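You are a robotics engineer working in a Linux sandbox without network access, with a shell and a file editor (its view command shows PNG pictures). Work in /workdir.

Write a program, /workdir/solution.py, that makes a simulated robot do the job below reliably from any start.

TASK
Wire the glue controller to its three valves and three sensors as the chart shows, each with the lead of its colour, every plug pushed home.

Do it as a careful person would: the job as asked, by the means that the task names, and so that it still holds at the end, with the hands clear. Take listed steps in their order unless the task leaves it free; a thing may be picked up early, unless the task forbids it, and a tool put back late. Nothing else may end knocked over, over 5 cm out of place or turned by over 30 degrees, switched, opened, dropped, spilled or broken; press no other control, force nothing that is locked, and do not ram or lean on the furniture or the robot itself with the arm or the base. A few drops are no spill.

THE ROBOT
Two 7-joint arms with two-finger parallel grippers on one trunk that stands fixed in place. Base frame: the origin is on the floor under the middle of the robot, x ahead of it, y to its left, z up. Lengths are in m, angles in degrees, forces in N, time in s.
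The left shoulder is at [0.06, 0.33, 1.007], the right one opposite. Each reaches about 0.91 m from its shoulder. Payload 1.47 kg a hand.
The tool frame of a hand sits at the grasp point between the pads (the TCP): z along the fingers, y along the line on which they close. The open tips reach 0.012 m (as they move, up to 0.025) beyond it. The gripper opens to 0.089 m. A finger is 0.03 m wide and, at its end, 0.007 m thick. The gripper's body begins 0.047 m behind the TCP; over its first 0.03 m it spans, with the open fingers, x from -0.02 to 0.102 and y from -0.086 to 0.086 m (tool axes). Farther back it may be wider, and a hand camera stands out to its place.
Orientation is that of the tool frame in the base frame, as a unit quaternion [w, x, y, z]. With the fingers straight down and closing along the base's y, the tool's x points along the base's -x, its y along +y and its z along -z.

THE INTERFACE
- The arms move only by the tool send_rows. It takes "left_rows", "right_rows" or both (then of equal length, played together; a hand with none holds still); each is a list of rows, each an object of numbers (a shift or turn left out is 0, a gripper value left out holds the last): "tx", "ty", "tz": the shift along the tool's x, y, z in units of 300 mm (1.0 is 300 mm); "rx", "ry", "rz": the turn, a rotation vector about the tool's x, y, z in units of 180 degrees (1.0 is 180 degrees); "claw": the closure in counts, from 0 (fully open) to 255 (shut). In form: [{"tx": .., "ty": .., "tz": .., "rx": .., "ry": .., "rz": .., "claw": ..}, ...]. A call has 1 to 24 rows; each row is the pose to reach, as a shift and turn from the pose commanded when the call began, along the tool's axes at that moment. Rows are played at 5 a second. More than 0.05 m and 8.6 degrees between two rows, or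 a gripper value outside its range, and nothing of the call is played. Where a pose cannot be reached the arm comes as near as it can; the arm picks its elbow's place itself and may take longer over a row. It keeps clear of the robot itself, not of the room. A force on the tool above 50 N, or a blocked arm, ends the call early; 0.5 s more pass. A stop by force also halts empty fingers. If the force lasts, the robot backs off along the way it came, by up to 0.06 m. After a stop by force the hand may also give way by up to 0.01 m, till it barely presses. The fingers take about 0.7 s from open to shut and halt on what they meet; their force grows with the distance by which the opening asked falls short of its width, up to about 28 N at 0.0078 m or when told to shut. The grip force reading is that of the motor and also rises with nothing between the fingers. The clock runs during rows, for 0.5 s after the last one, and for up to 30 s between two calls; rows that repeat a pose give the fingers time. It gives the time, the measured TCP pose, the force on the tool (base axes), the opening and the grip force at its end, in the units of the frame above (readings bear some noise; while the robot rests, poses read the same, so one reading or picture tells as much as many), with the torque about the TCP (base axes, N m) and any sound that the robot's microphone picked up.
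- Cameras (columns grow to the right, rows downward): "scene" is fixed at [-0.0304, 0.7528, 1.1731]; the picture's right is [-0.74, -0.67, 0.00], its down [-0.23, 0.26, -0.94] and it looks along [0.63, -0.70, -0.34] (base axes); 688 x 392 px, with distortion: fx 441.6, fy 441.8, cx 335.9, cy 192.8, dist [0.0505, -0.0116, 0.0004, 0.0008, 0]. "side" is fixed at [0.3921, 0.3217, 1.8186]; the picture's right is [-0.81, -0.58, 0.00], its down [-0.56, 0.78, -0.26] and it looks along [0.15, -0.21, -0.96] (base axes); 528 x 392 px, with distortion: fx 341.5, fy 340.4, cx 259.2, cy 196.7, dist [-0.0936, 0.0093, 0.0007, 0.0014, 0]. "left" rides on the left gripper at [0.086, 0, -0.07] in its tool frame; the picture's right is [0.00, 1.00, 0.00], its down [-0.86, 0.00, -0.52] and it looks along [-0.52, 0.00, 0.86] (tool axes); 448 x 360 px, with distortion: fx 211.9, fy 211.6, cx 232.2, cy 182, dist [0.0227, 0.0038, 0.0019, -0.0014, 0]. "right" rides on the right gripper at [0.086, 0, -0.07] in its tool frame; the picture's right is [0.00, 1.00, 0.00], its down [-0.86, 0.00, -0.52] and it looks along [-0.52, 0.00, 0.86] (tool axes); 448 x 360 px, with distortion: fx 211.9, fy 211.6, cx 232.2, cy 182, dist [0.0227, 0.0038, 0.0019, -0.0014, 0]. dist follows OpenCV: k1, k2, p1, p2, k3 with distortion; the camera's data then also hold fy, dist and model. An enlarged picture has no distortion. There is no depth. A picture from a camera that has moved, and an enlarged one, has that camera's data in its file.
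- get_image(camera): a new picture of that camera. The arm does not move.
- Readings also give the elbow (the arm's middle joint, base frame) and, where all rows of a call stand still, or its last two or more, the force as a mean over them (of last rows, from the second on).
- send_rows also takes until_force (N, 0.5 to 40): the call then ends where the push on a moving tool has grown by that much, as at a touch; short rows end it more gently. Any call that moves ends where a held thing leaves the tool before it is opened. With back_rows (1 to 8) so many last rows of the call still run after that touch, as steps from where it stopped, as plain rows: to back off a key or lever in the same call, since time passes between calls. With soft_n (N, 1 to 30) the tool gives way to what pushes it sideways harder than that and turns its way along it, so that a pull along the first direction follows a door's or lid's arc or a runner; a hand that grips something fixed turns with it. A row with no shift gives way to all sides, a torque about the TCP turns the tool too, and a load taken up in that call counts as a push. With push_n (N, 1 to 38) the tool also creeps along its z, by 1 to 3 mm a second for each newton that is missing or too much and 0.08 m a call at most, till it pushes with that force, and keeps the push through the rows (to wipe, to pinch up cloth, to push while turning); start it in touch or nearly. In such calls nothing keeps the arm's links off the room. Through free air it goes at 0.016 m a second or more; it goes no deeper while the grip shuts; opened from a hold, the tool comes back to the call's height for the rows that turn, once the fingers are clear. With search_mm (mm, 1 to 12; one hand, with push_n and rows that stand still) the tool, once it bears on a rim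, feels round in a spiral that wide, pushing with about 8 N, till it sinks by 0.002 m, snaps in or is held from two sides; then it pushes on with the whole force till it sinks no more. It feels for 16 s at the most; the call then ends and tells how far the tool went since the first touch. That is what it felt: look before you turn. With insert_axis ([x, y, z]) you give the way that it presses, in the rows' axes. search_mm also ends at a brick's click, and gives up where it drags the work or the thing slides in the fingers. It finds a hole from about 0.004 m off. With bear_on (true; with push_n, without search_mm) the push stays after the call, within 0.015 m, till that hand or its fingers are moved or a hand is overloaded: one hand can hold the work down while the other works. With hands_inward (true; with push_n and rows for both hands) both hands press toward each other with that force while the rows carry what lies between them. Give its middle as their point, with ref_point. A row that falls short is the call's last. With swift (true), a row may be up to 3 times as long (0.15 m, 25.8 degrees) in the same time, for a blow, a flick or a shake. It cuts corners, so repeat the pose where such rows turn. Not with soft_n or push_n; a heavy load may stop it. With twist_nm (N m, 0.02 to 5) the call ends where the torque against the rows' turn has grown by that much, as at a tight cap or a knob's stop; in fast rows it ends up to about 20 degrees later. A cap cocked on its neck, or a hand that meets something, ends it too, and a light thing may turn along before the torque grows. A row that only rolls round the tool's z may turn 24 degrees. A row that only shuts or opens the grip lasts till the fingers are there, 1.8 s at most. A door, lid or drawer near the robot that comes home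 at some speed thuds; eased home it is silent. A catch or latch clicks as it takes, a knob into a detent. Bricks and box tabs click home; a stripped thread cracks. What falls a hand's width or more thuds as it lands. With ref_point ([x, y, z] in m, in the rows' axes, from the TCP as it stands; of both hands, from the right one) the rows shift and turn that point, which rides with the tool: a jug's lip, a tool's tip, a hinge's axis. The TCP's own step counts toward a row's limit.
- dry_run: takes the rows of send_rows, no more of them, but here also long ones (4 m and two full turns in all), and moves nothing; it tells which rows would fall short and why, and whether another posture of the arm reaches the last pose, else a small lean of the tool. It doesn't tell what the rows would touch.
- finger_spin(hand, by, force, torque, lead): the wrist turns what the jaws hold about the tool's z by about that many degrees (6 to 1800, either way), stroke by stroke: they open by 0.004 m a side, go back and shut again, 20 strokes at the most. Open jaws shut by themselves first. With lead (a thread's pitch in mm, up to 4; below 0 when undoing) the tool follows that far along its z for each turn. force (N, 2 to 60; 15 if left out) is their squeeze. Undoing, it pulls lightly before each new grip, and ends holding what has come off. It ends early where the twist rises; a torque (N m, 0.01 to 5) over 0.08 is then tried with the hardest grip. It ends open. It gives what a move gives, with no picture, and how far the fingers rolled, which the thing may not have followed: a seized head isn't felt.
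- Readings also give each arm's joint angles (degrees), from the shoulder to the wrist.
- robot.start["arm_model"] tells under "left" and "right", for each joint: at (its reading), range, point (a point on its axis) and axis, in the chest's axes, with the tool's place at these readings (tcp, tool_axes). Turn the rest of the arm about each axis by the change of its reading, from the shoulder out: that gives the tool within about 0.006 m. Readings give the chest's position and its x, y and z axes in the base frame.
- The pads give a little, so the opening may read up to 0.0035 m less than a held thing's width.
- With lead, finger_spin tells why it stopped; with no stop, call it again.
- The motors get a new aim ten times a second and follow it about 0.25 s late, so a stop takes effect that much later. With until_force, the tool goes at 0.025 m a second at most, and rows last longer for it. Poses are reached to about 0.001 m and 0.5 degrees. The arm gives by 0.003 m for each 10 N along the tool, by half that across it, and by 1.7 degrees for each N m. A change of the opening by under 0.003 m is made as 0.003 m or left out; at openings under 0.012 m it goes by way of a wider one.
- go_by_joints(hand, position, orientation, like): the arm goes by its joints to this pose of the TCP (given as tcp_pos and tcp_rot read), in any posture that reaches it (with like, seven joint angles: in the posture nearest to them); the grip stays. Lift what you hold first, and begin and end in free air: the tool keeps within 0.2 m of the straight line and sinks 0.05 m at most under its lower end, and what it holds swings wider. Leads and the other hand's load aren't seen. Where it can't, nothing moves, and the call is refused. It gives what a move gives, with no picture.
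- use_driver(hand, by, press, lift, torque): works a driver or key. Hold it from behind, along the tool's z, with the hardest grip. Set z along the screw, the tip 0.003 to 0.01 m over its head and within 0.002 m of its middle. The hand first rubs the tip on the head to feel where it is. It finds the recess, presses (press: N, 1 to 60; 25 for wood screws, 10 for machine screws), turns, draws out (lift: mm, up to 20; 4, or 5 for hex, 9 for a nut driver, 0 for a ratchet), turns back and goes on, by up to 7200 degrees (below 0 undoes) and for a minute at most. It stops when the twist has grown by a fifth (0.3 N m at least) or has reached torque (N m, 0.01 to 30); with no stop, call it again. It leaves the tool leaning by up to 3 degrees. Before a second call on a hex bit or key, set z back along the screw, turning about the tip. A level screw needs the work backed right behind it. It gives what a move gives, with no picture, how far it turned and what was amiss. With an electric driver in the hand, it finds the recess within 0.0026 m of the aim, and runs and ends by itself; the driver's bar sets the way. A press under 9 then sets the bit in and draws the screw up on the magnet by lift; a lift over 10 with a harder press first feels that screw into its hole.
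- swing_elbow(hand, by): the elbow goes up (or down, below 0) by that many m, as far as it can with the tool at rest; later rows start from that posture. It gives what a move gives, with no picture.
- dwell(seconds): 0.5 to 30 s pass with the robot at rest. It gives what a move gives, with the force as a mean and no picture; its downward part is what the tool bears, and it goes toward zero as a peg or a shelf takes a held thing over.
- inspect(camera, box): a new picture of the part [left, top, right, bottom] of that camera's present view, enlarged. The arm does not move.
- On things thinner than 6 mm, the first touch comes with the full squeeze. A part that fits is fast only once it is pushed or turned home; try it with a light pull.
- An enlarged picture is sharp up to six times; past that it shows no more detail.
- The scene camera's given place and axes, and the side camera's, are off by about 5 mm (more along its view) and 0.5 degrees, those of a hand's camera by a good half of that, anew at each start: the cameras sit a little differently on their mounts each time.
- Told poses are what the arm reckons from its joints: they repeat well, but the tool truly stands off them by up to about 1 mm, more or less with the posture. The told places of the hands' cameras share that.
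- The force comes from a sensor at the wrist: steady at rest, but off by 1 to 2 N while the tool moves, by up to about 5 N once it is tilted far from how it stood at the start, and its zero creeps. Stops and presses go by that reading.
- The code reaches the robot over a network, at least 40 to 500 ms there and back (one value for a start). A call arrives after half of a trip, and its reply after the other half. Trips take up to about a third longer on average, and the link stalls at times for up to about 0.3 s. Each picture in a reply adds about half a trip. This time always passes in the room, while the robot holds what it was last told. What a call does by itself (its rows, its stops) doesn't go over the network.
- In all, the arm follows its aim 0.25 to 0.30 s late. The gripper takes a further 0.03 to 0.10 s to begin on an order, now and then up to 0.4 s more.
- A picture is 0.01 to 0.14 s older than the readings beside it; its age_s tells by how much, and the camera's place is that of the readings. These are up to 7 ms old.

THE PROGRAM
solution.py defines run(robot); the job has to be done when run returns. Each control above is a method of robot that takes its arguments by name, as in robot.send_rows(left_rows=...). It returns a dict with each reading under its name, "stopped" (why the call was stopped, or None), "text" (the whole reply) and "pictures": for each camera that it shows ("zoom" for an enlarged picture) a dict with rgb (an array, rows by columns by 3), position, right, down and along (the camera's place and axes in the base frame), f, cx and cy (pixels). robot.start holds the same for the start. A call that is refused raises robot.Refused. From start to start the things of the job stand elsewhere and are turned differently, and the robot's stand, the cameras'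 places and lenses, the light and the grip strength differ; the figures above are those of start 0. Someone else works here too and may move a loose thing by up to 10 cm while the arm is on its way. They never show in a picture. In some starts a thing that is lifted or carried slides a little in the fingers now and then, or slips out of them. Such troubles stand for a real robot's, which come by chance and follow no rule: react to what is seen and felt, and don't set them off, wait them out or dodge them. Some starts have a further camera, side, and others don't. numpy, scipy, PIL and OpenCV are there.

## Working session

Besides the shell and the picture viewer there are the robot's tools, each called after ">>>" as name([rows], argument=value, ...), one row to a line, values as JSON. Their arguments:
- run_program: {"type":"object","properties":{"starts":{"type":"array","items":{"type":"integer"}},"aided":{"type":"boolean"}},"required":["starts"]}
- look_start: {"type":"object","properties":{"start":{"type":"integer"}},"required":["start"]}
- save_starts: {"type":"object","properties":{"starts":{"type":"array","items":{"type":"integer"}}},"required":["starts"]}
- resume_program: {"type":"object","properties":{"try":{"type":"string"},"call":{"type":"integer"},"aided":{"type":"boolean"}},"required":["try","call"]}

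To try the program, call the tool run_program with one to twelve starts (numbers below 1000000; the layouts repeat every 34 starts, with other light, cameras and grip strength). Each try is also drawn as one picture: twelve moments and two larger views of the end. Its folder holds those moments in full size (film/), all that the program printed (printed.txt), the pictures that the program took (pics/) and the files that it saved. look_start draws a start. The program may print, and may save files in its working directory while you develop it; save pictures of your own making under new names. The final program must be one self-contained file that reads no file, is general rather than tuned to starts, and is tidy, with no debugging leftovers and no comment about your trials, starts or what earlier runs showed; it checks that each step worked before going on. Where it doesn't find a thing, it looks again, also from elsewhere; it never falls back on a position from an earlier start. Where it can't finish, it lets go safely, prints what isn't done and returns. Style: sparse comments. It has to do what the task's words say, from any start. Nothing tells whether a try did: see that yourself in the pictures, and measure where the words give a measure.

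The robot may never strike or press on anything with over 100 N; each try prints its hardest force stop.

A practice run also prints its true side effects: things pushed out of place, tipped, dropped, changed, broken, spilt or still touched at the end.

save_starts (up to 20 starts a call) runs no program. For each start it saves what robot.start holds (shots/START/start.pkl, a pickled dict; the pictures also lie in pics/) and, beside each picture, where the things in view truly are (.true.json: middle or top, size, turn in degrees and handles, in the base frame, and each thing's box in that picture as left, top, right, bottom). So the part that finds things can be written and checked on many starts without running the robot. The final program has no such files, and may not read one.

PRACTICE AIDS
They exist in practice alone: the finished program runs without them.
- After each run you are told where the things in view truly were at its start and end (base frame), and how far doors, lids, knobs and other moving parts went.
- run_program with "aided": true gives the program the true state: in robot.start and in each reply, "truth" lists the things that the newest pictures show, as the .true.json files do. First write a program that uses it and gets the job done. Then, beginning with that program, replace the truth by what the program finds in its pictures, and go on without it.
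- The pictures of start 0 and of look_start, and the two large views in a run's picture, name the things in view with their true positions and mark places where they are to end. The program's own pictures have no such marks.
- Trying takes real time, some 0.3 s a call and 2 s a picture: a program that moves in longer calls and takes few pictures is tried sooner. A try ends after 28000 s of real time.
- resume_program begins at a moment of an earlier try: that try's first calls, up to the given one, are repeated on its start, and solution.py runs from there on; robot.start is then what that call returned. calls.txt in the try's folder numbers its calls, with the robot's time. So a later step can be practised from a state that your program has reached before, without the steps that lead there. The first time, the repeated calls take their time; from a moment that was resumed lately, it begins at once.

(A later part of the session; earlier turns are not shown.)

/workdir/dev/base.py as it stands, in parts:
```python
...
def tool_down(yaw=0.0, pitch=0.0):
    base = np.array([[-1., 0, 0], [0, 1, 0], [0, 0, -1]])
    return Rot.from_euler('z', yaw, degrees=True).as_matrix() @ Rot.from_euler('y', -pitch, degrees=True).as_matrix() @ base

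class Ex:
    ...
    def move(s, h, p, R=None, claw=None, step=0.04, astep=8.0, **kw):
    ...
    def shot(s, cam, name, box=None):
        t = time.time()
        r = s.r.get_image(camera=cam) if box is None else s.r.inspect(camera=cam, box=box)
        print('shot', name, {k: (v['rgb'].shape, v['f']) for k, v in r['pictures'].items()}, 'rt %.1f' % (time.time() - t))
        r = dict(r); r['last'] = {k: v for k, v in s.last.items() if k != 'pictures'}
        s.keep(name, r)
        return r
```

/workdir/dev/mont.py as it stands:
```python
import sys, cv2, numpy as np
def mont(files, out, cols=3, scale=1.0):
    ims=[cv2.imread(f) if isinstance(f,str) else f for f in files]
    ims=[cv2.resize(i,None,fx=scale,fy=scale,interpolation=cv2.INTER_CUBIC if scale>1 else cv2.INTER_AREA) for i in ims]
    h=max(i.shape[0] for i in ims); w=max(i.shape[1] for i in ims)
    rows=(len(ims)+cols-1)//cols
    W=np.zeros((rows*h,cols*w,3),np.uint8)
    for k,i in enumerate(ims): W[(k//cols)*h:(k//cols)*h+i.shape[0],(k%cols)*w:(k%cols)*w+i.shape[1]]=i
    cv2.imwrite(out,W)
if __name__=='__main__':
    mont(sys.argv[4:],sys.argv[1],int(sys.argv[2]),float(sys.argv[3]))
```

```bash
cd /workdir; grep -E "^move" runs/006_start0/printed.txt | head -26 | cut -c1-230; tail -12 runs/006_start0/calls.txt; ls runs/006_start0/pics/*png | tail -17 | tr '\n' ' '; python3 dev/mont.py pics/t.png 3 1 $(ls runs/006_start0/pics/*.png | tail -9)
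```

```text
move left [0.62 0.05 0.85] -> [0.6207, 0.051, 0.8505] [0.001, 0.001, 1.0, 0.0] F [-0.1, -0.1, -0.5] w 0.0888 None pics [] clk 3.5 rt 2.3
move left [0.62  0.05  0.775] -> [0.6194, 0.0497, 0.7746] [-0.001, 0.0, 1.0, 0.001] F [0.0, -0.3, -0.3] w 0.0888 None pics [] clk 4.6 rt 0.7
move left [0.62  0.05  0.775] -> [0.62, 0.0491, 0.7746] [-0.001, 0.0, 1.0, 0.001] F [-0.4, 0.2, 0.4] w 0.0888 None pics [] clk 6.2 rt 0.8
move left [0.62  0.05  0.745] -> [0.6196, 0.0495, 0.7522] [0.002, -0.001, 1.0, -0.002] F [-0.3, -0.2, 0.2] w 0.0888 stopped in row 14 (left hand): the force on the tool changed by as much as was asked; the commanded pose now lies 
move left [0.62  0.05  0.775] -> [0.6199, 0.05, 0.7752] [-0.002, -0.001, 1.0, 0.002] F [-0.3, 0.0, -0.3] w 0.054 None pics [] clk 10.9 rt 0.7
move left [0.62  0.05  0.775] -> [0.6204, 0.0505, 0.7751] [0.001, -0.001, 1.0, -0.001] F [-0.1, -0.2, -0.3] w 0.054 None pics [] clk 11.7 rt 0.5
move left [0.62  0.05  0.745] -> [0.6206, 0.05, 0.762] [0.001, -0.001, 1.0, -0.001] F [-0.3, 0.3, 0.6] w 0.054 stopped in row 9 (left hand): the force on the tool changed by as much as was asked; the commanded pose now lies on the
move left [0.62  0.05  0.775] -> [0.6198, 0.0503, 0.775] [0.001, 0.003, 1.0, -0.001] F [-0.2, -0.2, -0.2] w 0.0367 None pics [] clk 15.4 rt 0.7
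move left [0.62  0.05  0.775] -> [0.62, 0.0503, 0.7751] [-0.003, -0.002, 1.0, 0.003] F [-0.6, 0.2, -0.1] w 0.0367 None pics [] clk 16.2 rt 0.4
move left [0.62  0.05  0.745] -> [0.6199, 0.0491, 0.7642] [0.0, -0.001, 1.0, -0.001] F [-0.2, 0.0, 0.0] w 0.0367 stopped in row 8 (left hand): the force on the tool changed by as much as was asked; the commanded pose now lies on t
move left [0.62  0.05  0.775] -> [0.6204, 0.05, 0.7753] [0.001, -0.001, 1.0, -0.001] F [-0.2, 0.2, 0.3] w 0.0292 None pics [] clk 19.8 rt 1.3
move left [0.62  0.05  0.775] -> [0.6198, 0.051, 0.7751] [-0.003, 0.004, 1.0, 0.003] F [0.1, -0.2, -0.2] w 0.0292 None pics [] clk 20.6 rt 0.4
move left [0.62  0.05  0.745] -> [0.6193, 0.0498, 0.7648] [0.0, -0.001, 1.0, -0.001] F [-0.3, 0.0, 0.3] w 0.0292 stopped in row 8 (left hand): the force on the tool changed by as much as was asked; the commanded pose now lies on t
move left [0.62  0.05  0.775] -> [0.6204, 0.0501, 0.7749] [0.0, -0.001, 1.0, 0.0] F [-0.2, 0.2, -0.2] w 0.0229 None pics [] clk 24.0 rt 1.1
move left [0.62  0.05  0.775] -> [0.6203, 0.0501, 0.7748] [-0.001, -0.001, 1.0, 0.0] F [-0.3, 0.3, -0.3] w 0.0229 None pics [] clk 24.8 rt 0.8
move left [0.62  0.05  0.745] -> [0.6204, 0.05, 0.7652] [0.0, 0.003, 1.0, 0.0] F [0.0, 0.2, 0.3] w 0.0229 stopped in row 7 (left hand): the force on the tool changed by as much as was asked; the commanded pose now lies on the row'
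move left [0.62  0.05  0.775] -> [0.6192, 0.05, 0.7745] [-0.001, -0.001, 1.0, 0.0] F [-0.4, 0.1, 0.3] w 0.016 None pics [] clk 28.1 rt 1.0
move left [0.62  0.05  0.775] -> [0.6207, 0.0499, 0.7756] [-0.001, -0.001, 1.0, 0.0] F [-0.1, -0.2, -0.3] w 0.016 None pics [] clk 28.9 rt 0.8
move left [0.62  0.05  0.745] -> [0.6207, 0.05, 0.765] [-0.001, -0.001, 1.0, 0.0] F [-0.4, 0.0, 0.5] w 0.016 stopped in row 8 (left hand): the force on the tool changed by as much as was asked; the commanded pose now lies on the r
move left [0.62  0.05  0.775] -> [0.6197, 0.0498, 0.7753] [0.003, -0.001, 1.0, 0.003] F [-0.2, -0.1, -0.1] w 0.008 None pics [] clk 32.4 rt 1.4
move left [0.62  0.05  0.775] -> [0.6198, 0.0499, 0.7754] [-0.001, 0.003, 1.0, -0.001] F [0.0, -0.1, -0.3] w 0.008 None pics [] clk 33.2 rt 0.9
move left [0.62  0.05  0.745] -> [0.6197, 0.0497, 0.7646] [-0.001, 0.003, 1.0, 0.0] F [-0.4, -0.1, 0.4] w 0.008 stopped in row 7 (left hand): the force on the tool changed by as much as was asked; the commanded pose now lies on th
move left [0.62  0.05  0.775] -> [0.6202, 0.0509, 0.7752] [-0.001, -0.001, 1.0, 0.0] F [-0.1, -0.2, -0.3] w 0.0 None pics [] clk 36.6 rt 1.2
move left [0.62  0.05  0.775] -> [0.6202, 0.0494, 0.7752] [-0.001, -0.001, 1.0, 0.0] F [-0.2, -0.2, -0.2] w 0.0 None pics [] clk 37.4 rt 1.2
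move left [0.62  0.05  0.745] -> [0.6196, 0.0502, 0.7643] [0.002, -0.001, 1.0, -0.003] F [-0.4, 0.3, 0.8] w 0.0 stopped in row 8 (left hand): the force on the tool changed by as much as was asked; the commanded pose now lies on th
move left [0.62 0.05 0.82] -> [0.6205, 0.0501, 0.82] [0.003, -0.001, 1.0, 0.0] F [-0.1, 0.1, -0.3] w 0.0328 None pics [] clk 40.7 rt 0.8
39 45.8 s get_image
40 47.1 s send_rows
41 47.1 s get_image
42 48.6 s send_rows
43 48.6 s inspect
44 48.7 s inspect
45 51.1 s send_rows
46 51.9 s send_rows
47 52.0 s get_image
48 52.0 s inspect
49 52.1 s inspect
50 52.2 s inspect
runs/006_start0/pics/005_left.png runs/006_start0/pics/010_left.png runs/006_start0/pics/014_left.png runs/006_start0/pics/019_left.png runs/006_start0/pics/024_left.png runs/006_start0/pics/028_left.png runs/006_start0/pics/033_left.png runs/006_start0/pics/038_left.png runs/006_start0/pics/044_left.png runs/006_start0/pics/046_left.png runs/006_start0/pics/048_left.png runs/006_start0/pics/051_zoom.png runs/006_start0/pics/052_zoom.png runs/006_start0/pics/055_left.png runs/006_start0/pics/056_zoom.png runs/006_start0/pics/057_zoom.png runs/006_start0/pics/058_zoom.png 
```

View /workdir/pics/t.png

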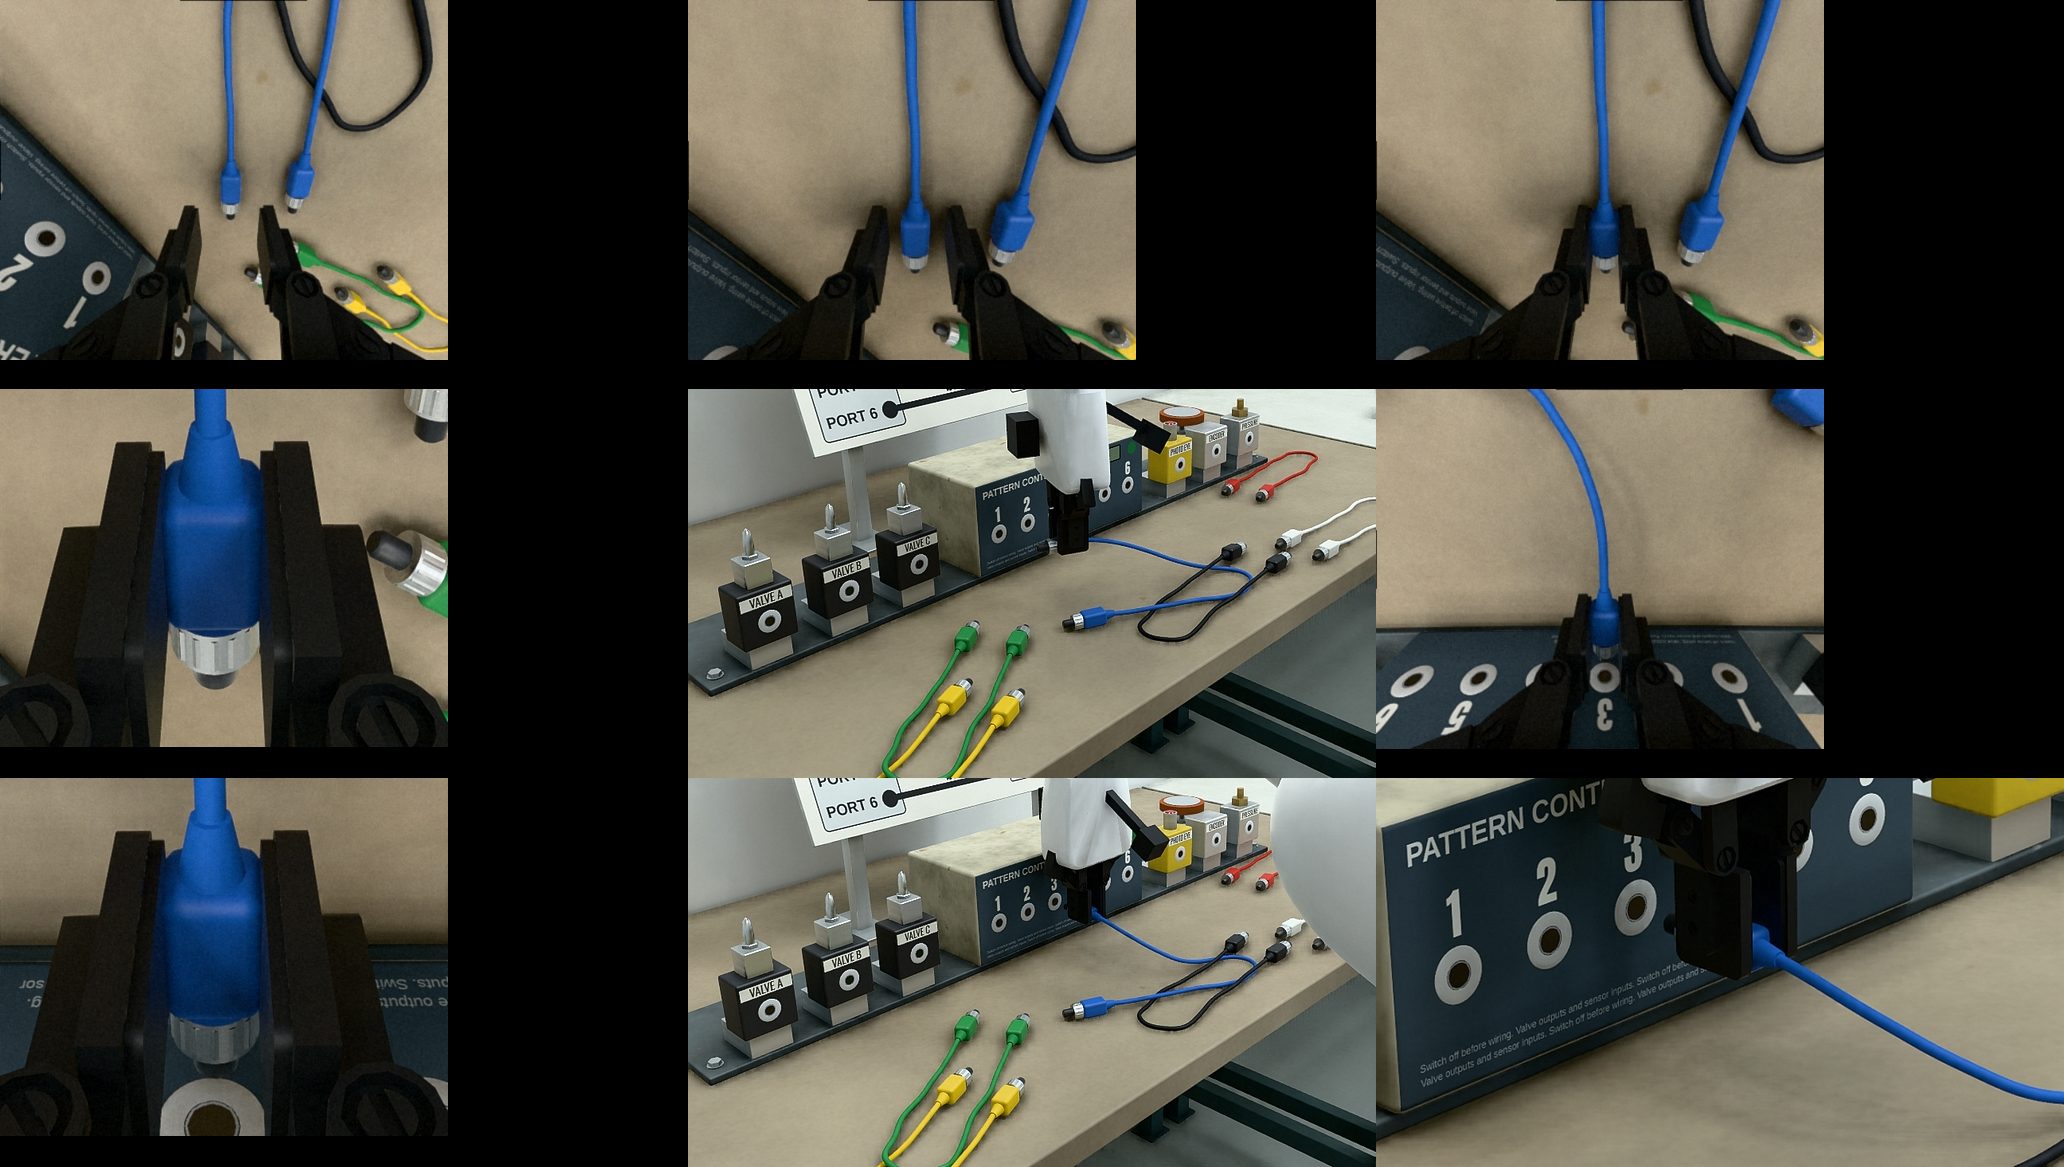

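```bash
cd /workdir; cat dev/base.py > solution.py; cat >> solution.py <<'E'

def brief(r, h='left'):
    tr = [t for t in r.get('truth', []) if t['name'] == 'blue plug']
    print('  ', r['clock'], r[h + '_tcp_pos'], r[h + '_tcp_rot'], 'F', r[h + '_force'], 'T', r[h + '_torque'], r[h + '_grip_width'], r['stopped'], [(t['centre'], t['tilt']) for t in tr], [k + ':' + str(r[k]) for k in r if not k.startswith(('left', 'right', 'chest', 'clock', 'text', 'stopped', 'truth', 'pictures'))])

def run(robot):
    e = Ex(robot)
    h = 'left'
    print(robot.start.keys())
    r = robot.send_rows(left_rows=[{'ty': -0.001 / .3, 'tz': 0.001 / .3, 'tx': -0.010 / .3}] * 2); brief(r)
    for i in range(22):
        r = robot.send_rows(left_rows=[{'tx': -0.001 / .3}] * 2); brief(r)
        if abs(r['left_force'][0]) > 24: break
    print(r['text'])
    e.last = r
    e.shot(h, 'e0', [170, 190, 294, 290])
    e.shot('scene', 'e1', [270, 180, 360, 240])
    for i in range(8):
        r = robot.send_rows(left_rows=[{'tx': 0.001 / .3}] * 2); brief(r)
        if r['left_force'][0] > 3: break
    r = robot.send_rows(left_rows=[{'claw': 185}] * 2); brief(r)
    r = robot.send_rows(left_rows=[{'tz': -0.03 / .3}, {'tz': -0.06 / .3}]); brief(r)
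    e.last = r
    e.shot(h, 'e2', [130, 130, 334, 290])
    e.shot('scene', 'e3', [270, 180, 360, 240])
    e.shot('scene', 'e4', [120, 140, 460, 330])
E
```

```text
(no output)
```

>>> resume_program(try="runs/006_start0", call=50, aided=true)

```text
start 0: the program ran to its end; ended at 84 s after 36 calls; force stops 0; side effects: none; picture: runs/007_start0/film.png
truly, at the start (base frame, m): red lead middle [0.649, -0.342, 0.743]; red plug middle [0.602, -0.226, 0.748], turned -74.0 degrees; red plug middle [0.651, -0.214, 0.748], turned -70.0 degrees; yellow lead middle [0.448, 0.471, 0.743]; yellow plug middle [0.473, 0.347, 0.748], turned -73.0 degrees; yellow plug middle [0.519, 0.367, 0.748], turned -70.0 degrees; blue lead middle [0.506, 0.07, 0.744]; blue plug middle [0.531, 0.191, 0.748], turned -85.0 degrees; blue plug middle [0.581, 0.175, 0.748], turned -114.0 degrees; white lead middle [0.467, -0.234, 0.743]; white plug middle [0.441, -0.11, 0.748], turned -84.0 degrees; white plug middle [0.491, -0.11, 0.748], turned -89.0 degrees; green lead middle [0.506, 0.385, 0.744]; green plug middle [0.551, 0.266, 0.748], turned -109.0 degrees; green plug middle [0.593, 0.293, 0.748], turned -138.0 degrees; black lead middle [0.479, 0.084, 0.744]
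truly, at the end (base frame, m): red lead middle [0.649, -0.342, 0.743]; red plug middle [0.602, -0.226, 0.748], turned -74.0 degrees; red plug middle [0.651, -0.214, 0.748], turned -70.0 degrees; yellow lead middle [0.448, 0.471, 0.743]; yellow plug middle [0.473, 0.347, 0.748], turned -73.0 degrees; yellow plug middle [0.519, 0.367, 0.748], turned -70.0 degrees; blue lead middle [0.521, 0.062, 0.754]; blue plug middle [0.529, 0.193, 0.748], turned -75.0 degrees; blue plug middle [0.665, 0.091, 0.792], turned -1.0 degrees; white lead middle [0.467, -0.234, 0.743]; white plug middle [0.441, -0.11, 0.748], turned -84.0 degrees; white plug middle [0.491, -0.11, 0.748], turned -89.0 degrees; green lead middle [0.506, 0.385, 0.744]; green plug middle [0.551, 0.266, 0.748], turned -109.0 degrees; green plug middle [0.593, 0.293, 0.748], turned -138.0 degrees; black lead middle [0.478, 0.084, 0.744]
0151 None [([0.529, 0.193, 0.748], 89), ([0.665, 0.091, 0.792], 91)] []
clock: 74.9
left_tcp_pos: [0.658, 0.0896, 0.8114]
left_tcp_rot: [0.0, -0.003, 1.0, 0.002]
left_force: [-9.6, 2.3, 4.6]
left_torque: [0.07, -0.02, 0.08]
left_grip_width: 0.0151
left_gripper_force: 28.0
left_joint angles: [166.5, -59.9, -122.9, 76.6, -50.8, 70.2, -132.9]
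left_elbow: [0.3309, 0.3501, 1.129]
right_tcp_pos: [0.3756, -0.1107, 1.1156]
right_tcp_rot: [0.0, 0.001, 1.0, 0.001]
right_force: [0.3, -0.2, -0.1]
right_torque: [0.02, 0.05, 0.0]
right_grip_width: 0.0888
right_gripper_force: 0.0
right_joint angles: [52.7, -18.1, -14.5, 110.3, -4.4, 87.2, -140.9]
right_elbow: [0.044, -0.372, 1.301]
left joints allow a turn about the tool's z of: [40.0, -310.0]
chest position: [-0.0003, -0.0002, 1.0069]
chest axes: [[1.0, 0.0, 0.0003], [0.0, 1.0, 0.0], [-0.0003, 0.0, 1.0]]
shot e0 {'zoom': ((358, 448, 3), 765.1)} rt 0.7
shot e1 {'zoom': ((389, 688, 3), 2866.0)} rt 1.1
   76.1 [0.6585, 0.0897, 0.8115] [0.0, -0.004, 1.0, 0.002] F [-8.7, 3.0, 4.5] T [0.02, 0.0, 0.1] 0.0151 None [([0.529, 0.193, 0.748], 89), ([0.665, 0.091, 0.792], 91)] []
   77.0 [0.6584, 0.0898, 0.8114] [0.002, -0.004, 1.0, 0.002] F [-5.2, 1.4, 3.5] T [0.09, -0.07, 0.07] 0.0151 None [([0.529, 0.193, 0.748], 89), ([0.665, 0.091, 0.792], 91)] []
   78.0 [0.6584, 0.0898, 0.8113] [0.003, -0.003, 1.0, 0.001] F [-3.0, -0.3, 2.6] T [0.06, -0.07, 0.03] 0.0151 None [([0.529, 0.193, 0.748], 89), ([0.665, 0.091, 0.792], 91)] []
   79.0 [0.6584, 0.0898, 0.8113] [0.003, -0.003, 1.0, 0.001] F [-1.2, -0.1, 2.4] T [0.05, -0.1, 0.02] 0.0151 None [([0.529, 0.193, 0.748], 89), ([0.665, 0.091, 0.792], 91)] []
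   80.0 [0.6583, 0.0899, 0.8112] [0.004, -0.003, 1.0, 0.0] F [2.3, -1.4, 1.2] T [0.02, -0.17, -0.02] 0.0151 None [([0.529, 0.193, 0.748], 89), ([0.665, 0.091, 0.792], 91)] []
   81.0 [0.6582, 0.09, 0.8112] [0.006, -0.003, 1.0, -0.001] F [5.7, -3.0, -0.5] T [0.02, -0.22, -0.07] 0.0151 None [([0.529, 0.193, 0.748], 89), ([0.665, 0.091, 0.792], 91)] []
   82.6 [0.6582, 0.09, 0.8112] [0.006, -0.003, 1.0, -0.001] F [-0.5, -0.5, -0.2] T [0.07, -0.08, 0.0] 0.0244 None [([0.529, 0.193, 0.748], 89), ([0.665, 0.091, 0.792], 91)] []
   83.7 [0.6558, 0.0904, 0.8706] [0.003, -0.002, 1.0, -0.002] F [-0.6, 0.4, 0.4] T [-0.07, -0.08, 0.0] 0.0244 None [([0.529, 0.193, 0.748], 89), ([0.665, 0.091, 0.792], 91)] []
shot e2 {'zoom': ((358, 448, 3), 468.2)} rt 0.6
shot e3 {'zoom': ((389, 688, 3), 2866.0)} rt 0.7
shot e4 {'zoom': ((389, 688, 3), 901.2)} rt 1.0
```

```bash
cd /workdir; head -25 runs/007_start0/printed.txt | cut -c1-200;  python3 dev/mont.py pics/t.png 3 1 $(ls runs/007_start0/pics/*.png | tail -5)
```

```text
dict_keys(['stopped', 'text', 'clock', 'left_tcp_pos', 'left_tcp_rot', 'left_force', 'left_torque', 'left_grip_width', 'left_gripper_force', 'left_joint angles', 'left_elbow', 'right_tcp_pos', 'right_
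   53.2 [0.6397, 0.0905, 0.8103] [0.003, -0.003, 1.0, 0.001] F [-0.3, 0.0, -0.3] T [0.0, -0.05, 0.01] 0.0151 None [([0.53, 0.192, 0.748], 89), ([0.646, 0.091, 0.791], 90)] []
   54.2 [0.6405, 0.0896, 0.8102] [0.003, -0.003, 1.0, 0.001] F [-0.4, 0.1, 0.0] T [-0.01, -0.07, 0.0] 0.0151 None [([0.53, 0.192, 0.748], 89), ([0.647, 0.091, 0.791], 90)] []
   55.2 [0.6419, 0.0894, 0.81] [0.003, -0.003, 1.0, 0.001] F [-0.8, -0.5, -0.3] T [0.08, -0.13, 0.01] 0.0151 None [([0.53, 0.192, 0.748], 89), ([0.649, 0.09, 0.79], 90)] []
   56.2 [0.6427, 0.0904, 0.8101] [0.003, -0.003, 1.0, 0.001] F [-0.4, 0.4, -0.2] T [-0.06, -0.07, 0.0] 0.0151 None [([0.53, 0.192, 0.748], 89), ([0.649, 0.091, 0.79], 90)] []
   57.2 [0.6444, 0.0901, 0.8103] [0.003, -0.003, 1.0, 0.001] F [-0.6, 0.0, -0.3] T [-0.01, -0.09, 0.0] 0.0151 None [([0.529, 0.192, 0.748], 89), ([0.651, 0.091, 0.79], 90)] []
   58.1 [0.6442, 0.09, 0.8103] [0.003, -0.003, 1.0, 0.001] F [-0.5, 0.0, -0.2] T [0.0, -0.08, 0.0] 0.0151 None [([0.529, 0.192, 0.748], 89), ([0.651, 0.091, 0.79], 90)] []
   59.1 [0.646, 0.0899, 0.8103] [0.003, -0.003, 1.0, 0.001] F [-0.5, -0.4, -0.5] T [0.05, -0.08, 0.01] 0.0151 None [([0.529, 0.192, 0.748], 89), ([0.653, 0.091, 0.79], 90)] []
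   60.1 [0.6464, 0.0904, 0.8101] [0.003, -0.003, 1.0, 0.001] F [-0.3, -0.5, -0.5] T [0.05, -0.05, 0.01] 0.0151 None [([0.529, 0.192, 0.748], 89), ([0.653, 0.091, 0.79], 90)] []
   61.1 [0.6479, 0.0904, 0.8101] [0.003, -0.003, 1.0, 0.001] F [-0.3, -0.4, -0.4] T [0.05, -0.04, 0.02] 0.0151 None [([0.529, 0.192, 0.748], 89), ([0.655, 0.091, 0.79], 90)] []
   62.1 [0.6484, 0.0896, 0.8111] [0.003, -0.004, 1.0, 0.001] F [-2.9, 0.8, 3.1] T [0.05, -0.1, 0.04] 0.0151 None [([0.529, 0.192, 0.748], 89), ([0.655, 0.09, 0.791], 91)] []
   63.1 [0.6492, 0.0894, 0.8111] [0.003, -0.003, 1.0, 0.001] F [-3.7, 1.0, 3.1] T [0.03, -0.1, 0.06] 0.0151 None [([0.529, 0.192, 0.748], 89), ([0.656, 0.091, 0.791], 91)] []
   64.1 [0.6497, 0.0897, 0.8113] [0.003, -0.003, 1.0, 0.001] F [-4.4, 1.0, 2.8] T [0.03, -0.15, 0.04] 0.0151 None [([0.529, 0.192, 0.748], 89), ([0.656, 0.091, 0.792], 91)] []
   65.0 [0.6503, 0.0897, 0.8112] [0.002, -0.003, 1.0, 0.001] F [-5.1, 0.6, 2.9] T [0.01, -0.1, 0.03] 0.0151 None [([0.529, 0.192, 0.748], 89), ([0.657, 0.091, 0.792], 91)] []
   66.0 [0.6507, 0.0897, 0.8112] [0.002, -0.003, 1.0, 0.001] F [-5.2, 0.7, 3.0] T [0.0, -0.06, 0.03] 0.0151 None [([0.529, 0.192, 0.748], 89), ([0.657, 0.091, 0.792], 91)] []
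   67.0 [0.6516, 0.0897, 0.8111] [0.001, -0.003, 1.0, 0.002] F [-6.4, 2.1, 3.7] T [-0.01, -0.02, 0.07] 0.0151 None [([0.529, 0.192, 0.748], 89), ([0.658, 0.091, 0.792], 91)] []
   68.0 [0.6526, 0.0897, 0.8113] [0.001, -0.003, 1.0, 0.002] F [-7.8, 1.6, 3.7] T [0.04, -0.07, 0.07] 0.0151 None [([0.529, 0.192, 0.748], 89), ([0.659, 0.091, 0.792], 91)] []
   69.0 [0.653, 0.0897, 0.8114] [0.0, -0.003, 1.0, 0.002] F [-9.0, 2.2, 4.1] T [0.03, -0.02, 0.08] 0.0151 None [([0.529, 0.192, 0.748], 89), ([0.659, 0.091, 0.792], 91)] []
   70.0 [0.6531, 0.0896, 0.8114] [0.0, -0.003, 1.0, 0.002] F [-9.6, 2.4, 4.5] T [0.03, -0.01, 0.09] 0.0151 None [([0.529, 0.192, 0.748], 89), ([0.66, 0.091, 0.792], 90)] []
   71.0 [0.6537, 0.0895, 0.8114] [-0.001, -0.004, 1.0, 0.003] F [-12.3, 3.4, 4.8] T [0.06, 0.02, 0.11] 0.0151 None [([0.529, 0.192, 0.748], 89), ([0.66, 0.091, 0.792], 90)] []
   72.0 [0.654, 0.0895, 0.8114] [-0.001, -0.004, 1.0, 0.003] F [-13.3, 4.0, 5.5] T [0.04, 0.03, 0.13] 0.0151 None [([0.529, 0.192, 0.748], 89), ([0.66, 0.091, 0.792], 90)] []
   73.0 [0.6548, 0.0895, 0.8116] [-0.003, -0.004, 1.0, 0.003] F [-15.6, 4.6, 6.3] T [0.07, 0.06, 0.15] 0.0151 None [([0.529, 0.192, 0.748], 89), ([0.661, 0.091, 0.792], 90)] []
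   73.9 [0.6578, 0.0895, 0.8114] [0.0, -0.004, 1.0, 0.002] F [-9.3, 2.4, 4.5] T [0.06, -0.01, 0.09] 0.0151 None [([0.529, 0.193, 0.748], 89), ([0.664, 0.091, 0.792], 91)] ['heard:snap']
   74.9 [0.658, 0.0896, 0.8114] [0.0, -0.003, 1.0, 0.002] F [-9.6, 2.3, 4.6] T [0.07, -0.02, 0.08] 0.0151 None [([0.529, 0.193, 0.748], 89), ([0.665, 0.091, 0.792], 91)] []
clock: 74.9
```

View /workdir/pics/t.png

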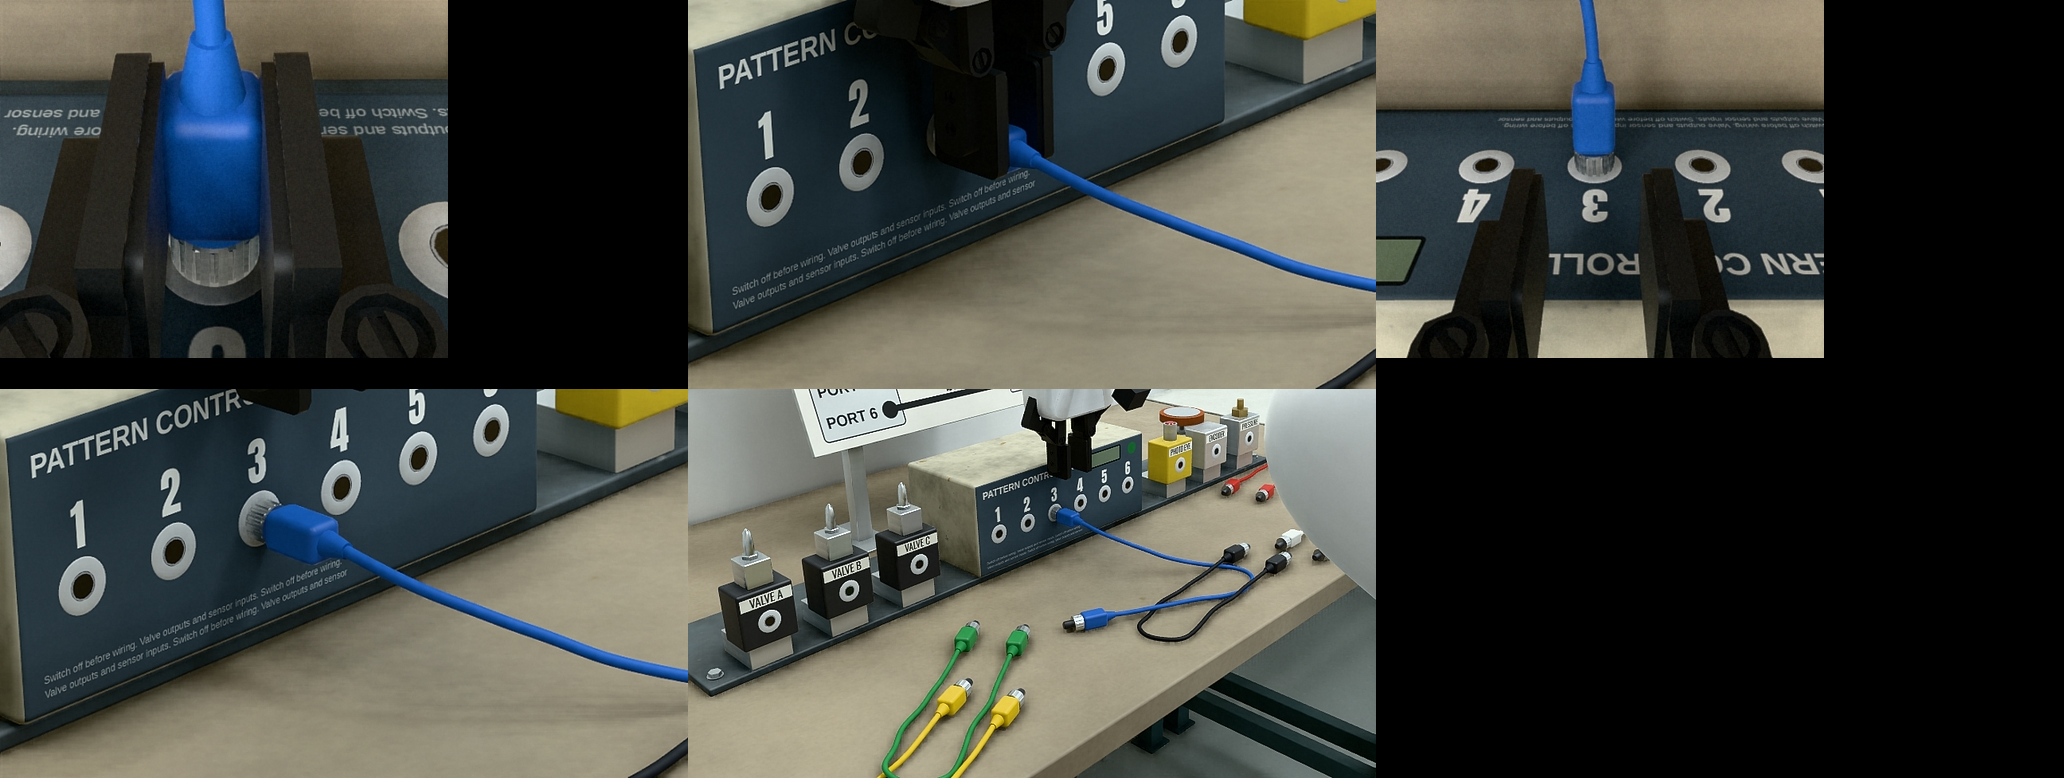

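```bash
cd /workdir; cat dev/base.py > solution.py; cat >> solution.py <<'E'

def brief(r, tag='', h='left'):
    tr = [t for t in r.get('truth', []) if t['name'] == 'blue plug' and t['centre'][0] > 0.6]
    print(tag, r['clock'], r[h + '_tcp_pos'], 'F', r[h + '_force'], r[h + '_grip_width'], (r['stopped'] or '')[:30], [(t['centre'], t['tilt']) for t in tr], r.get('heard'))

def run(robot):
    e = Ex(robot)
    h = 'left'
    import builtins
    for dy, dz, yaw, pit in ((0, 0, 0, 0), (2, 0, 0, 0), (3, 0, 0, 0), (4, 0, 0, 0), (0, 2, 0, 0), (0, -3, 0, 0), (0, 0, 6, 0), (0, 0, 12, 0), (0, 0, 0, 8)):
        R = tool_down(yaw, pit)
        tip = np.array([0.674, 0.0898 + dy / 1e3, 0.7913 + dz / 1e3])
        p = tip - R @ np.array([-0.034, 0, 0.020])
        e.move(h, p, R, step=0.01)
        e.last = r = robot.send_rows(left_rows=[{'tx': 0}])
        e.move(h, p, R, step=0.01)
        brief(e.last, 'pre %s' % ((dy, dz, yaw, pit),))
        d = R.T @ np.array([1., 0, 0])
        r = robot.send_rows(left_rows=[dict(zip(('tx', 'ty', 'tz'), map(float, d * 0.003 * i / .3))) for i in range(1, 10)], until_force=22); brief(r, ' push')
        if (dy, dz, yaw, pit) == (0, 0, 0, 0):
            print(r['stopped'])
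            for i in range(12):
                r = robot.send_rows(left_rows=[dict(zip(('tx', 'ty', 'tz'), map(float, -d * 0.001 / .3)))]); brief(r, '  pull')
        r = robot.send_rows(left_rows=[dict(zip(('tx', 'ty', 'tz'), map(float, -d * 0.005 * i / .3))) for i in range(1, 6)]); brief(r, ' out')
        e.last = r
E
```

```text
(no output)
```

>>> resume_program(try="runs/006_start0", call=50, aided=true)

```text
start 0: the program ran to its end; ended at 120 s after 57 calls; force stops 0; side effects: tw blue lead b is still touched; picture: runs/008_start0/film.png
truly, at the start (base frame, m): red lead middle [0.649, -0.342, 0.743]; red plug middle [0.602, -0.226, 0.748], turned -74.0 degrees; red plug middle [0.651, -0.214, 0.748], turned -70.0 degrees; yellow lead middle [0.448, 0.471, 0.743]; yellow plug middle [0.473, 0.347, 0.748], turned -73.0 degrees; yellow plug middle [0.519, 0.367, 0.748], turned -70.0 degrees; blue lead middle [0.506, 0.07, 0.744]; blue plug middle [0.531, 0.191, 0.748], turned -85.0 degrees; blue plug middle [0.581, 0.175, 0.748], turned -114.0 degrees; white lead middle [0.467, -0.234, 0.743]; white plug middle [0.441, -0.11, 0.748], turned -84.0 degrees; white plug middle [0.491, -0.11, 0.748], turned -89.0 degrees; green lead middle [0.506, 0.385, 0.744]; green plug middle [0.551, 0.266, 0.748], turned -109.0 degrees; green plug middle [0.593, 0.293, 0.748], turned -138.0 degrees; black lead middle [0.479, 0.084, 0.744]
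truly, at the end (base frame, m): red lead middle [0.649, -0.342, 0.743]; red plug middle [0.602, -0.226, 0.748], turned -74.0 degrees; red plug middle [0.651, -0.214, 0.748], turned -70.0 degrees; yellow lead middle [0.448, 0.471, 0.743]; yellow plug middle [0.473, 0.347, 0.748], turned -73.0 degrees; yellow plug middle [0.519, 0.367, 0.748], turned -70.0 degrees; blue lead middle [0.512, 0.062, 0.749]; blue plug middle [0.528, 0.195, 0.748], turned -139.0 degrees; blue plug middle [0.634, 0.091, 0.788], turned -2.0 degrees; white lead middle [0.467, -0.234, 0.743]; white plug middle [0.441, -0.11, 0.748], turned -84.0 degrees; white plug middle [0.491, -0.11, 0.748], turned -89.0 degrees; green lead middle [0.506, 0.385, 0.744]; green plug middle [0.551, 0.266, 0.748], turned -109.0 degrees; green plug middle [0.593, 0.293, 0.748], turned -138.0 degrees; black lead middle [0.477, 0.084, 0.743]
.089, 0.8088] [-0.001, -0.002, 1.0, -0.001] F [-0.4, 0.1, -0.1] w 0.0151 None pics [] clk 95.6 rt 2.8
move left [0.64   0.0898 0.8083] -> [0.6408, 0.0903, 0.8087] [-0.001, 0.003, 1.0, -0.001] F [-0.4, 0.1, -0.2] w 0.0151 None pics [] clk 97.1 rt 1.7
pre (0, -3, 0, 0) 97.1 [0.6408, 0.0903, 0.8087] F [-0.4, 0.1, -0.2] 0.0151  [([0.647, 0.091, 0.789], 89)] None
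 push 99.2 [0.649, 0.0893, 0.8071] F [-2.2, -0.1, -0.6] 0.0151 stopped in row 8 (left hand):  [([0.655, 0.09, 0.787], 90)] None
 out 100.8 [0.624, 0.0899, 0.8088] F [-0.2, 0.0, -0.2] 0.0151  [([0.63, 0.091, 0.789], 91)] None
move left [0.6402 0.0862 0.8113] -> [0.6409, 0.086, 0.8109] [-0.002, -0.05, 0.999, 0.0] F [-0.6, 0.3, 0.0] w 0.0151 None pics [] clk 101.8 rt 3.5
move left [0.6402 0.0862 0.8113] -> [0.6407, 0.086, 0.8109] [-0.002, -0.054, 0.999, 0.001] F [-0.7, 0.1, -0.2] w 0.0151 None pics [] clk 103.4 rt 1.9
pre (0, 0, 6, 0) 103.4 [0.6407, 0.086, 0.8109] F [-0.7, 0.1, -0.2] 0.0151  [([0.647, 0.088, 0.791], 90)] None
 push 105.7 [0.6539, 0.0864, 0.811] F [-1.3, -0.2, 0.2] 0.0151 stopped in row 9 (left hand):  [([0.66, 0.088, 0.792], 91)] None
 out 107.3 [0.6297, 0.0862, 0.8113] F [0.0, 0.1, -0.3] 0.0151  [([0.635, 0.088, 0.792], 91)] None
move left [0.6407 0.0827 0.8113] -> [0.6405, 0.0834, 0.8107] [0.001, -0.104, 0.995, 0.0] F [-0.2, 0.1, -0.4] w 0.0151 None pics [] clk 108.3 rt 2.7
move left [0.6407 0.0827 0.8113] -> [0.6404, 0.0821, 0.8115] [-0.001, -0.103, 0.995, 0.004] F [-0.5, -0.2, -0.1] w 0.0151 None pics [] clk 109.8 rt 1.6
pre (0, 0, 12, 0) 109.8 [0.6404, 0.0821, 0.8115] F [-0.5, -0.2, -0.1] 0.0151  [([0.647, 0.084, 0.792], 95)] None
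 push 112.1 [0.6529, 0.083, 0.8098] F [-2.9, 1.4, -1.5] 0.0151 stopped in row 9 (left hand):  [([0.659, 0.085, 0.79], 95)] None
 out 113.7 [0.6291, 0.0822, 0.8117] F [-0.2, -0.3, -0.3] 0.0151  [([0.635, 0.084, 0.792], 95)] None
move left [0.6375 0.0898 0.8064] -> [0.6365, 0.0893, 0.8065] [0.07, -0.001, 0.998, 0.002] F [-0.8, -0.7, 0.0] w 0.0151 None pics [] clk 114.7 rt 2.8
move left [0.6375 0.0898 0.8064] -> [0.6378, 0.0902, 0.8061] [0.066, 0.002, 0.998, -0.002] F [-0.4, 0.0, -0.2] w 0.0151 None pics [] clk 116.3 rt 1.9
pre (0, 0, 0, 8) 116.3 [0.6378, 0.0902, 0.8061] F [-0.4, 0.0, -0.2] 0.0151  [([0.647, 0.091, 0.787], 103)] None
 push 118.6 [0.6501, 0.0899, 0.805] F [-1.1, -0.6, -2.5] 0.0151 stopped in row 9 (left hand):  [([0.659, 0.091, 0.786], 103)] None
 out 120.2 [0.6259, 0.0904, 0.807] F [-0.2, -0.5, 0.4] 0.0151  [([0.634, 0.091, 0.788], 103)] None
```

```bash
cd /workdir; grep -v "^move" runs/008_start0/printed.txt | cut -c1-220
```

```text
pre (0, 0, 0, 0) 54.8 [0.6403, 0.0902, 0.8114] F [-0.5, -0.9, -0.5] 0.0151  [([0.647, 0.091, 0.792], 90)] None
 push 57.5 [0.6586, 0.0895, 0.8117] F [-1.0, -0.7, -0.6] 0.0151 stopped in row 9 (left hand):  [([0.665, 0.091, 0.792], 90)] snap
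stopped in row 9 (left hand): the force on the tool changed by as much as was asked; the commanded pose now lies on the row's line, as far along as the tool got
  pull 58.2 [0.6586, 0.0895, 0.8117] F [-0.5, -0.1, -0.4] 0.0151  [([0.665, 0.091, 0.792], 90)] None
  pull 59.0 [0.6586, 0.0896, 0.8116] F [3.2, -0.9, -1.5] 0.0151  [([0.665, 0.091, 0.792], 90)] None
  pull 59.8 [0.6584, 0.0896, 0.8114] F [6.8, -1.7, -2.8] 0.0151  [([0.665, 0.091, 0.792], 91)] None
  pull 60.6 [0.6584, 0.0897, 0.8114] F [6.4, -1.6, -2.9] 0.0151  [([0.665, 0.091, 0.792], 91)] None
  pull 61.4 [0.6575, 0.0898, 0.8112] F [8.6, -2.6, -3.2] 0.0151  [([0.664, 0.091, 0.792], 91)] None
  pull 62.2 [0.657, 0.0899, 0.8113] F [8.6, -3.0, -3.5] 0.0151  [([0.664, 0.091, 0.792], 91)] None
  pull 63.0 [0.6556, 0.0899, 0.8112] F [8.4, -3.1, -3.5] 0.0151  [([0.662, 0.091, 0.792], 91)] None
  pull 63.8 [0.6546, 0.09, 0.8115] F [8.7, -3.4, -3.6] 0.0151  [([0.661, 0.091, 0.792], 91)] None
  pull 64.5 [0.6501, 0.0898, 0.8115] F [-0.7, -0.5, -0.4] 0.0151  [([0.656, 0.091, 0.792], 90)] pop
  pull 65.3 [0.649, 0.0899, 0.8117] F [-0.5, -1.2, -0.2] 0.0151  [([0.655, 0.091, 0.792], 90)] None
  pull 66.1 [0.6489, 0.0898, 0.8117] F [-0.7, -0.4, 0.0] 0.0151  [([0.655, 0.091, 0.792], 90)] None
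  pull 66.9 [0.6474, 0.0899, 0.8115] F [-0.1, -0.3, -0.2] 0.0151  [([0.654, 0.091, 0.792], 90)] None
 out 68.5 [0.6222, 0.0896, 0.8113] F [0.2, 0.0, -0.2] 0.0151  [([0.629, 0.091, 0.791], 90)] None
pre (2, 0, 0, 0) 71.2 [0.6403, 0.0918, 0.8117] F [-0.6, -0.2, -0.4] 0.0151  [([0.647, 0.093, 0.792], 90)] None
 push 73.5 [0.6588, 0.0899, 0.8121] F [-20.7, 3.3, 6.1] 0.0151  [([0.665, 0.091, 0.792], 89)] snap
 out 75.1 [0.642, 0.0919, 0.8114] F [-0.1, 0.0, -0.5] 0.0151  [([0.648, 0.093, 0.792], 90)] pop
pre (3, 0, 0, 0) 77.5 [0.6404, 0.0931, 0.8111] F [-0.4, -0.2, -0.4] 0.0151  [([0.647, 0.094, 0.791], 90)] None
 push 80.2 [0.6586, 0.0902, 0.8118] F [0.4, -2.8, -1.6] 0.0151 stopped in row 9 (left hand):  [([0.665, 0.091, 0.792], 90)] snap
 out 81.8 [0.6347, 0.0928, 0.8113] F [-0.2, -0.3, -0.2] 0.0151  [([0.641, 0.094, 0.792], 90)] pop
pre (4, 0, 0, 0) 84.2 [0.6397, 0.0939, 0.8113] F [-0.2, 0.0, -0.4] 0.0151  [([0.646, 0.095, 0.792], 90)] None
 push 86.3 [0.6489, 0.0923, 0.81] F [-2.0, 0.4, -0.7] 0.0151 stopped in row 8 (left hand):  [([0.655, 0.094, 0.79], 90)] None
 out 87.9 [0.6247, 0.0935, 0.8111] F [-0.3, -0.2, -0.5] 0.0151  [([0.631, 0.094, 0.791], 90)] None
pre (0, 2, 0, 0) 90.5 [0.6407, 0.0899, 0.813] F [-0.3, -0.1, -0.1] 0.0151  [([0.647, 0.091, 0.793], 91)] None
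 push 93.2 [0.6588, 0.0895, 0.8121] F [-0.6, -0.6, -2.3] 0.0151 stopped in row 9 (left hand):  [([0.665, 0.091, 0.792], 89)] snap
 out 94.8 [0.634, 0.0901, 0.8129] F [-0.1, -0.1, 0.0] 0.0151  [([0.641, 0.091, 0.793], 90)] pop
pre (0, -3, 0, 0) 97.1 [0.6408, 0.0903, 0.8087] F [-0.4, 0.1, -0.2] 0.0151  [([0.647, 0.091, 0.789], 89)] None
 push 99.2 [0.649, 0.0893, 0.8071] F [-2.2, -0.1, -0.6] 0.0151 stopped in row 8 (left hand):  [([0.655, 0.09, 0.787], 90)] None
 out 100.8 [0.624, 0.0899, 0.8088] F [-0.2, 0.0, -0.2] 0.0151  [([0.63, 0.091, 0.789], 91)] None
pre (0, 0, 6, 0) 103.4 [0.6407, 0.086, 0.8109] F [-0.7, 0.1, -0.2] 0.0151  [([0.647, 0.088, 0.791], 90)] None
 push 105.7 [0.6539, 0.0864, 0.811] F [-1.3, -0.2, 0.2] 0.0151 stopped in row 9 (left hand):  [([0.66, 0.088, 0.792], 91)] None
 out 107.3 [0.6297, 0.0862, 0.8113] F [0.0, 0.1, -0.3] 0.0151  [([0.635, 0.088, 0.792], 91)] None
pre (0, 0, 12, 0) 109.8 [0.6404, 0.0821, 0.8115] F [-0.5, -0.2, -0.1] 0.0151  [([0.647, 0.084, 0.792], 95)] None
 push 112.1 [0.6529, 0.083, 0.8098] F [-2.9, 1.4, -1.5] 0.0151 stopped in row 9 (left hand):  [([0.659, 0.085, 0.79], 95)] None
 out 113.7 [0.6291, 0.0822, 0.8117] F [-0.2, -0.3, -0.3] 0.0151  [([0.635, 0.084, 0.792], 95)] None
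pre (0, 0, 0, 8) 116.3 [0.6378, 0.0902, 0.8061] F [-0.4, 0.0, -0.2] 0.0151  [([0.647, 0.091, 0.787], 103)] None
 push 118.6 [0.6501, 0.0899, 0.805] F [-1.1, -0.6, -2.5] 0.0151 stopped in row 9 (left hand):  [([0.659, 0.091, 0.786], 103)] None
 out 120.2 [0.6259, 0.0904, 0.807] F [-0.2, -0.5, 0.4] 0.0151  [([0.634, 0.091, 0.788], 103)] None
```

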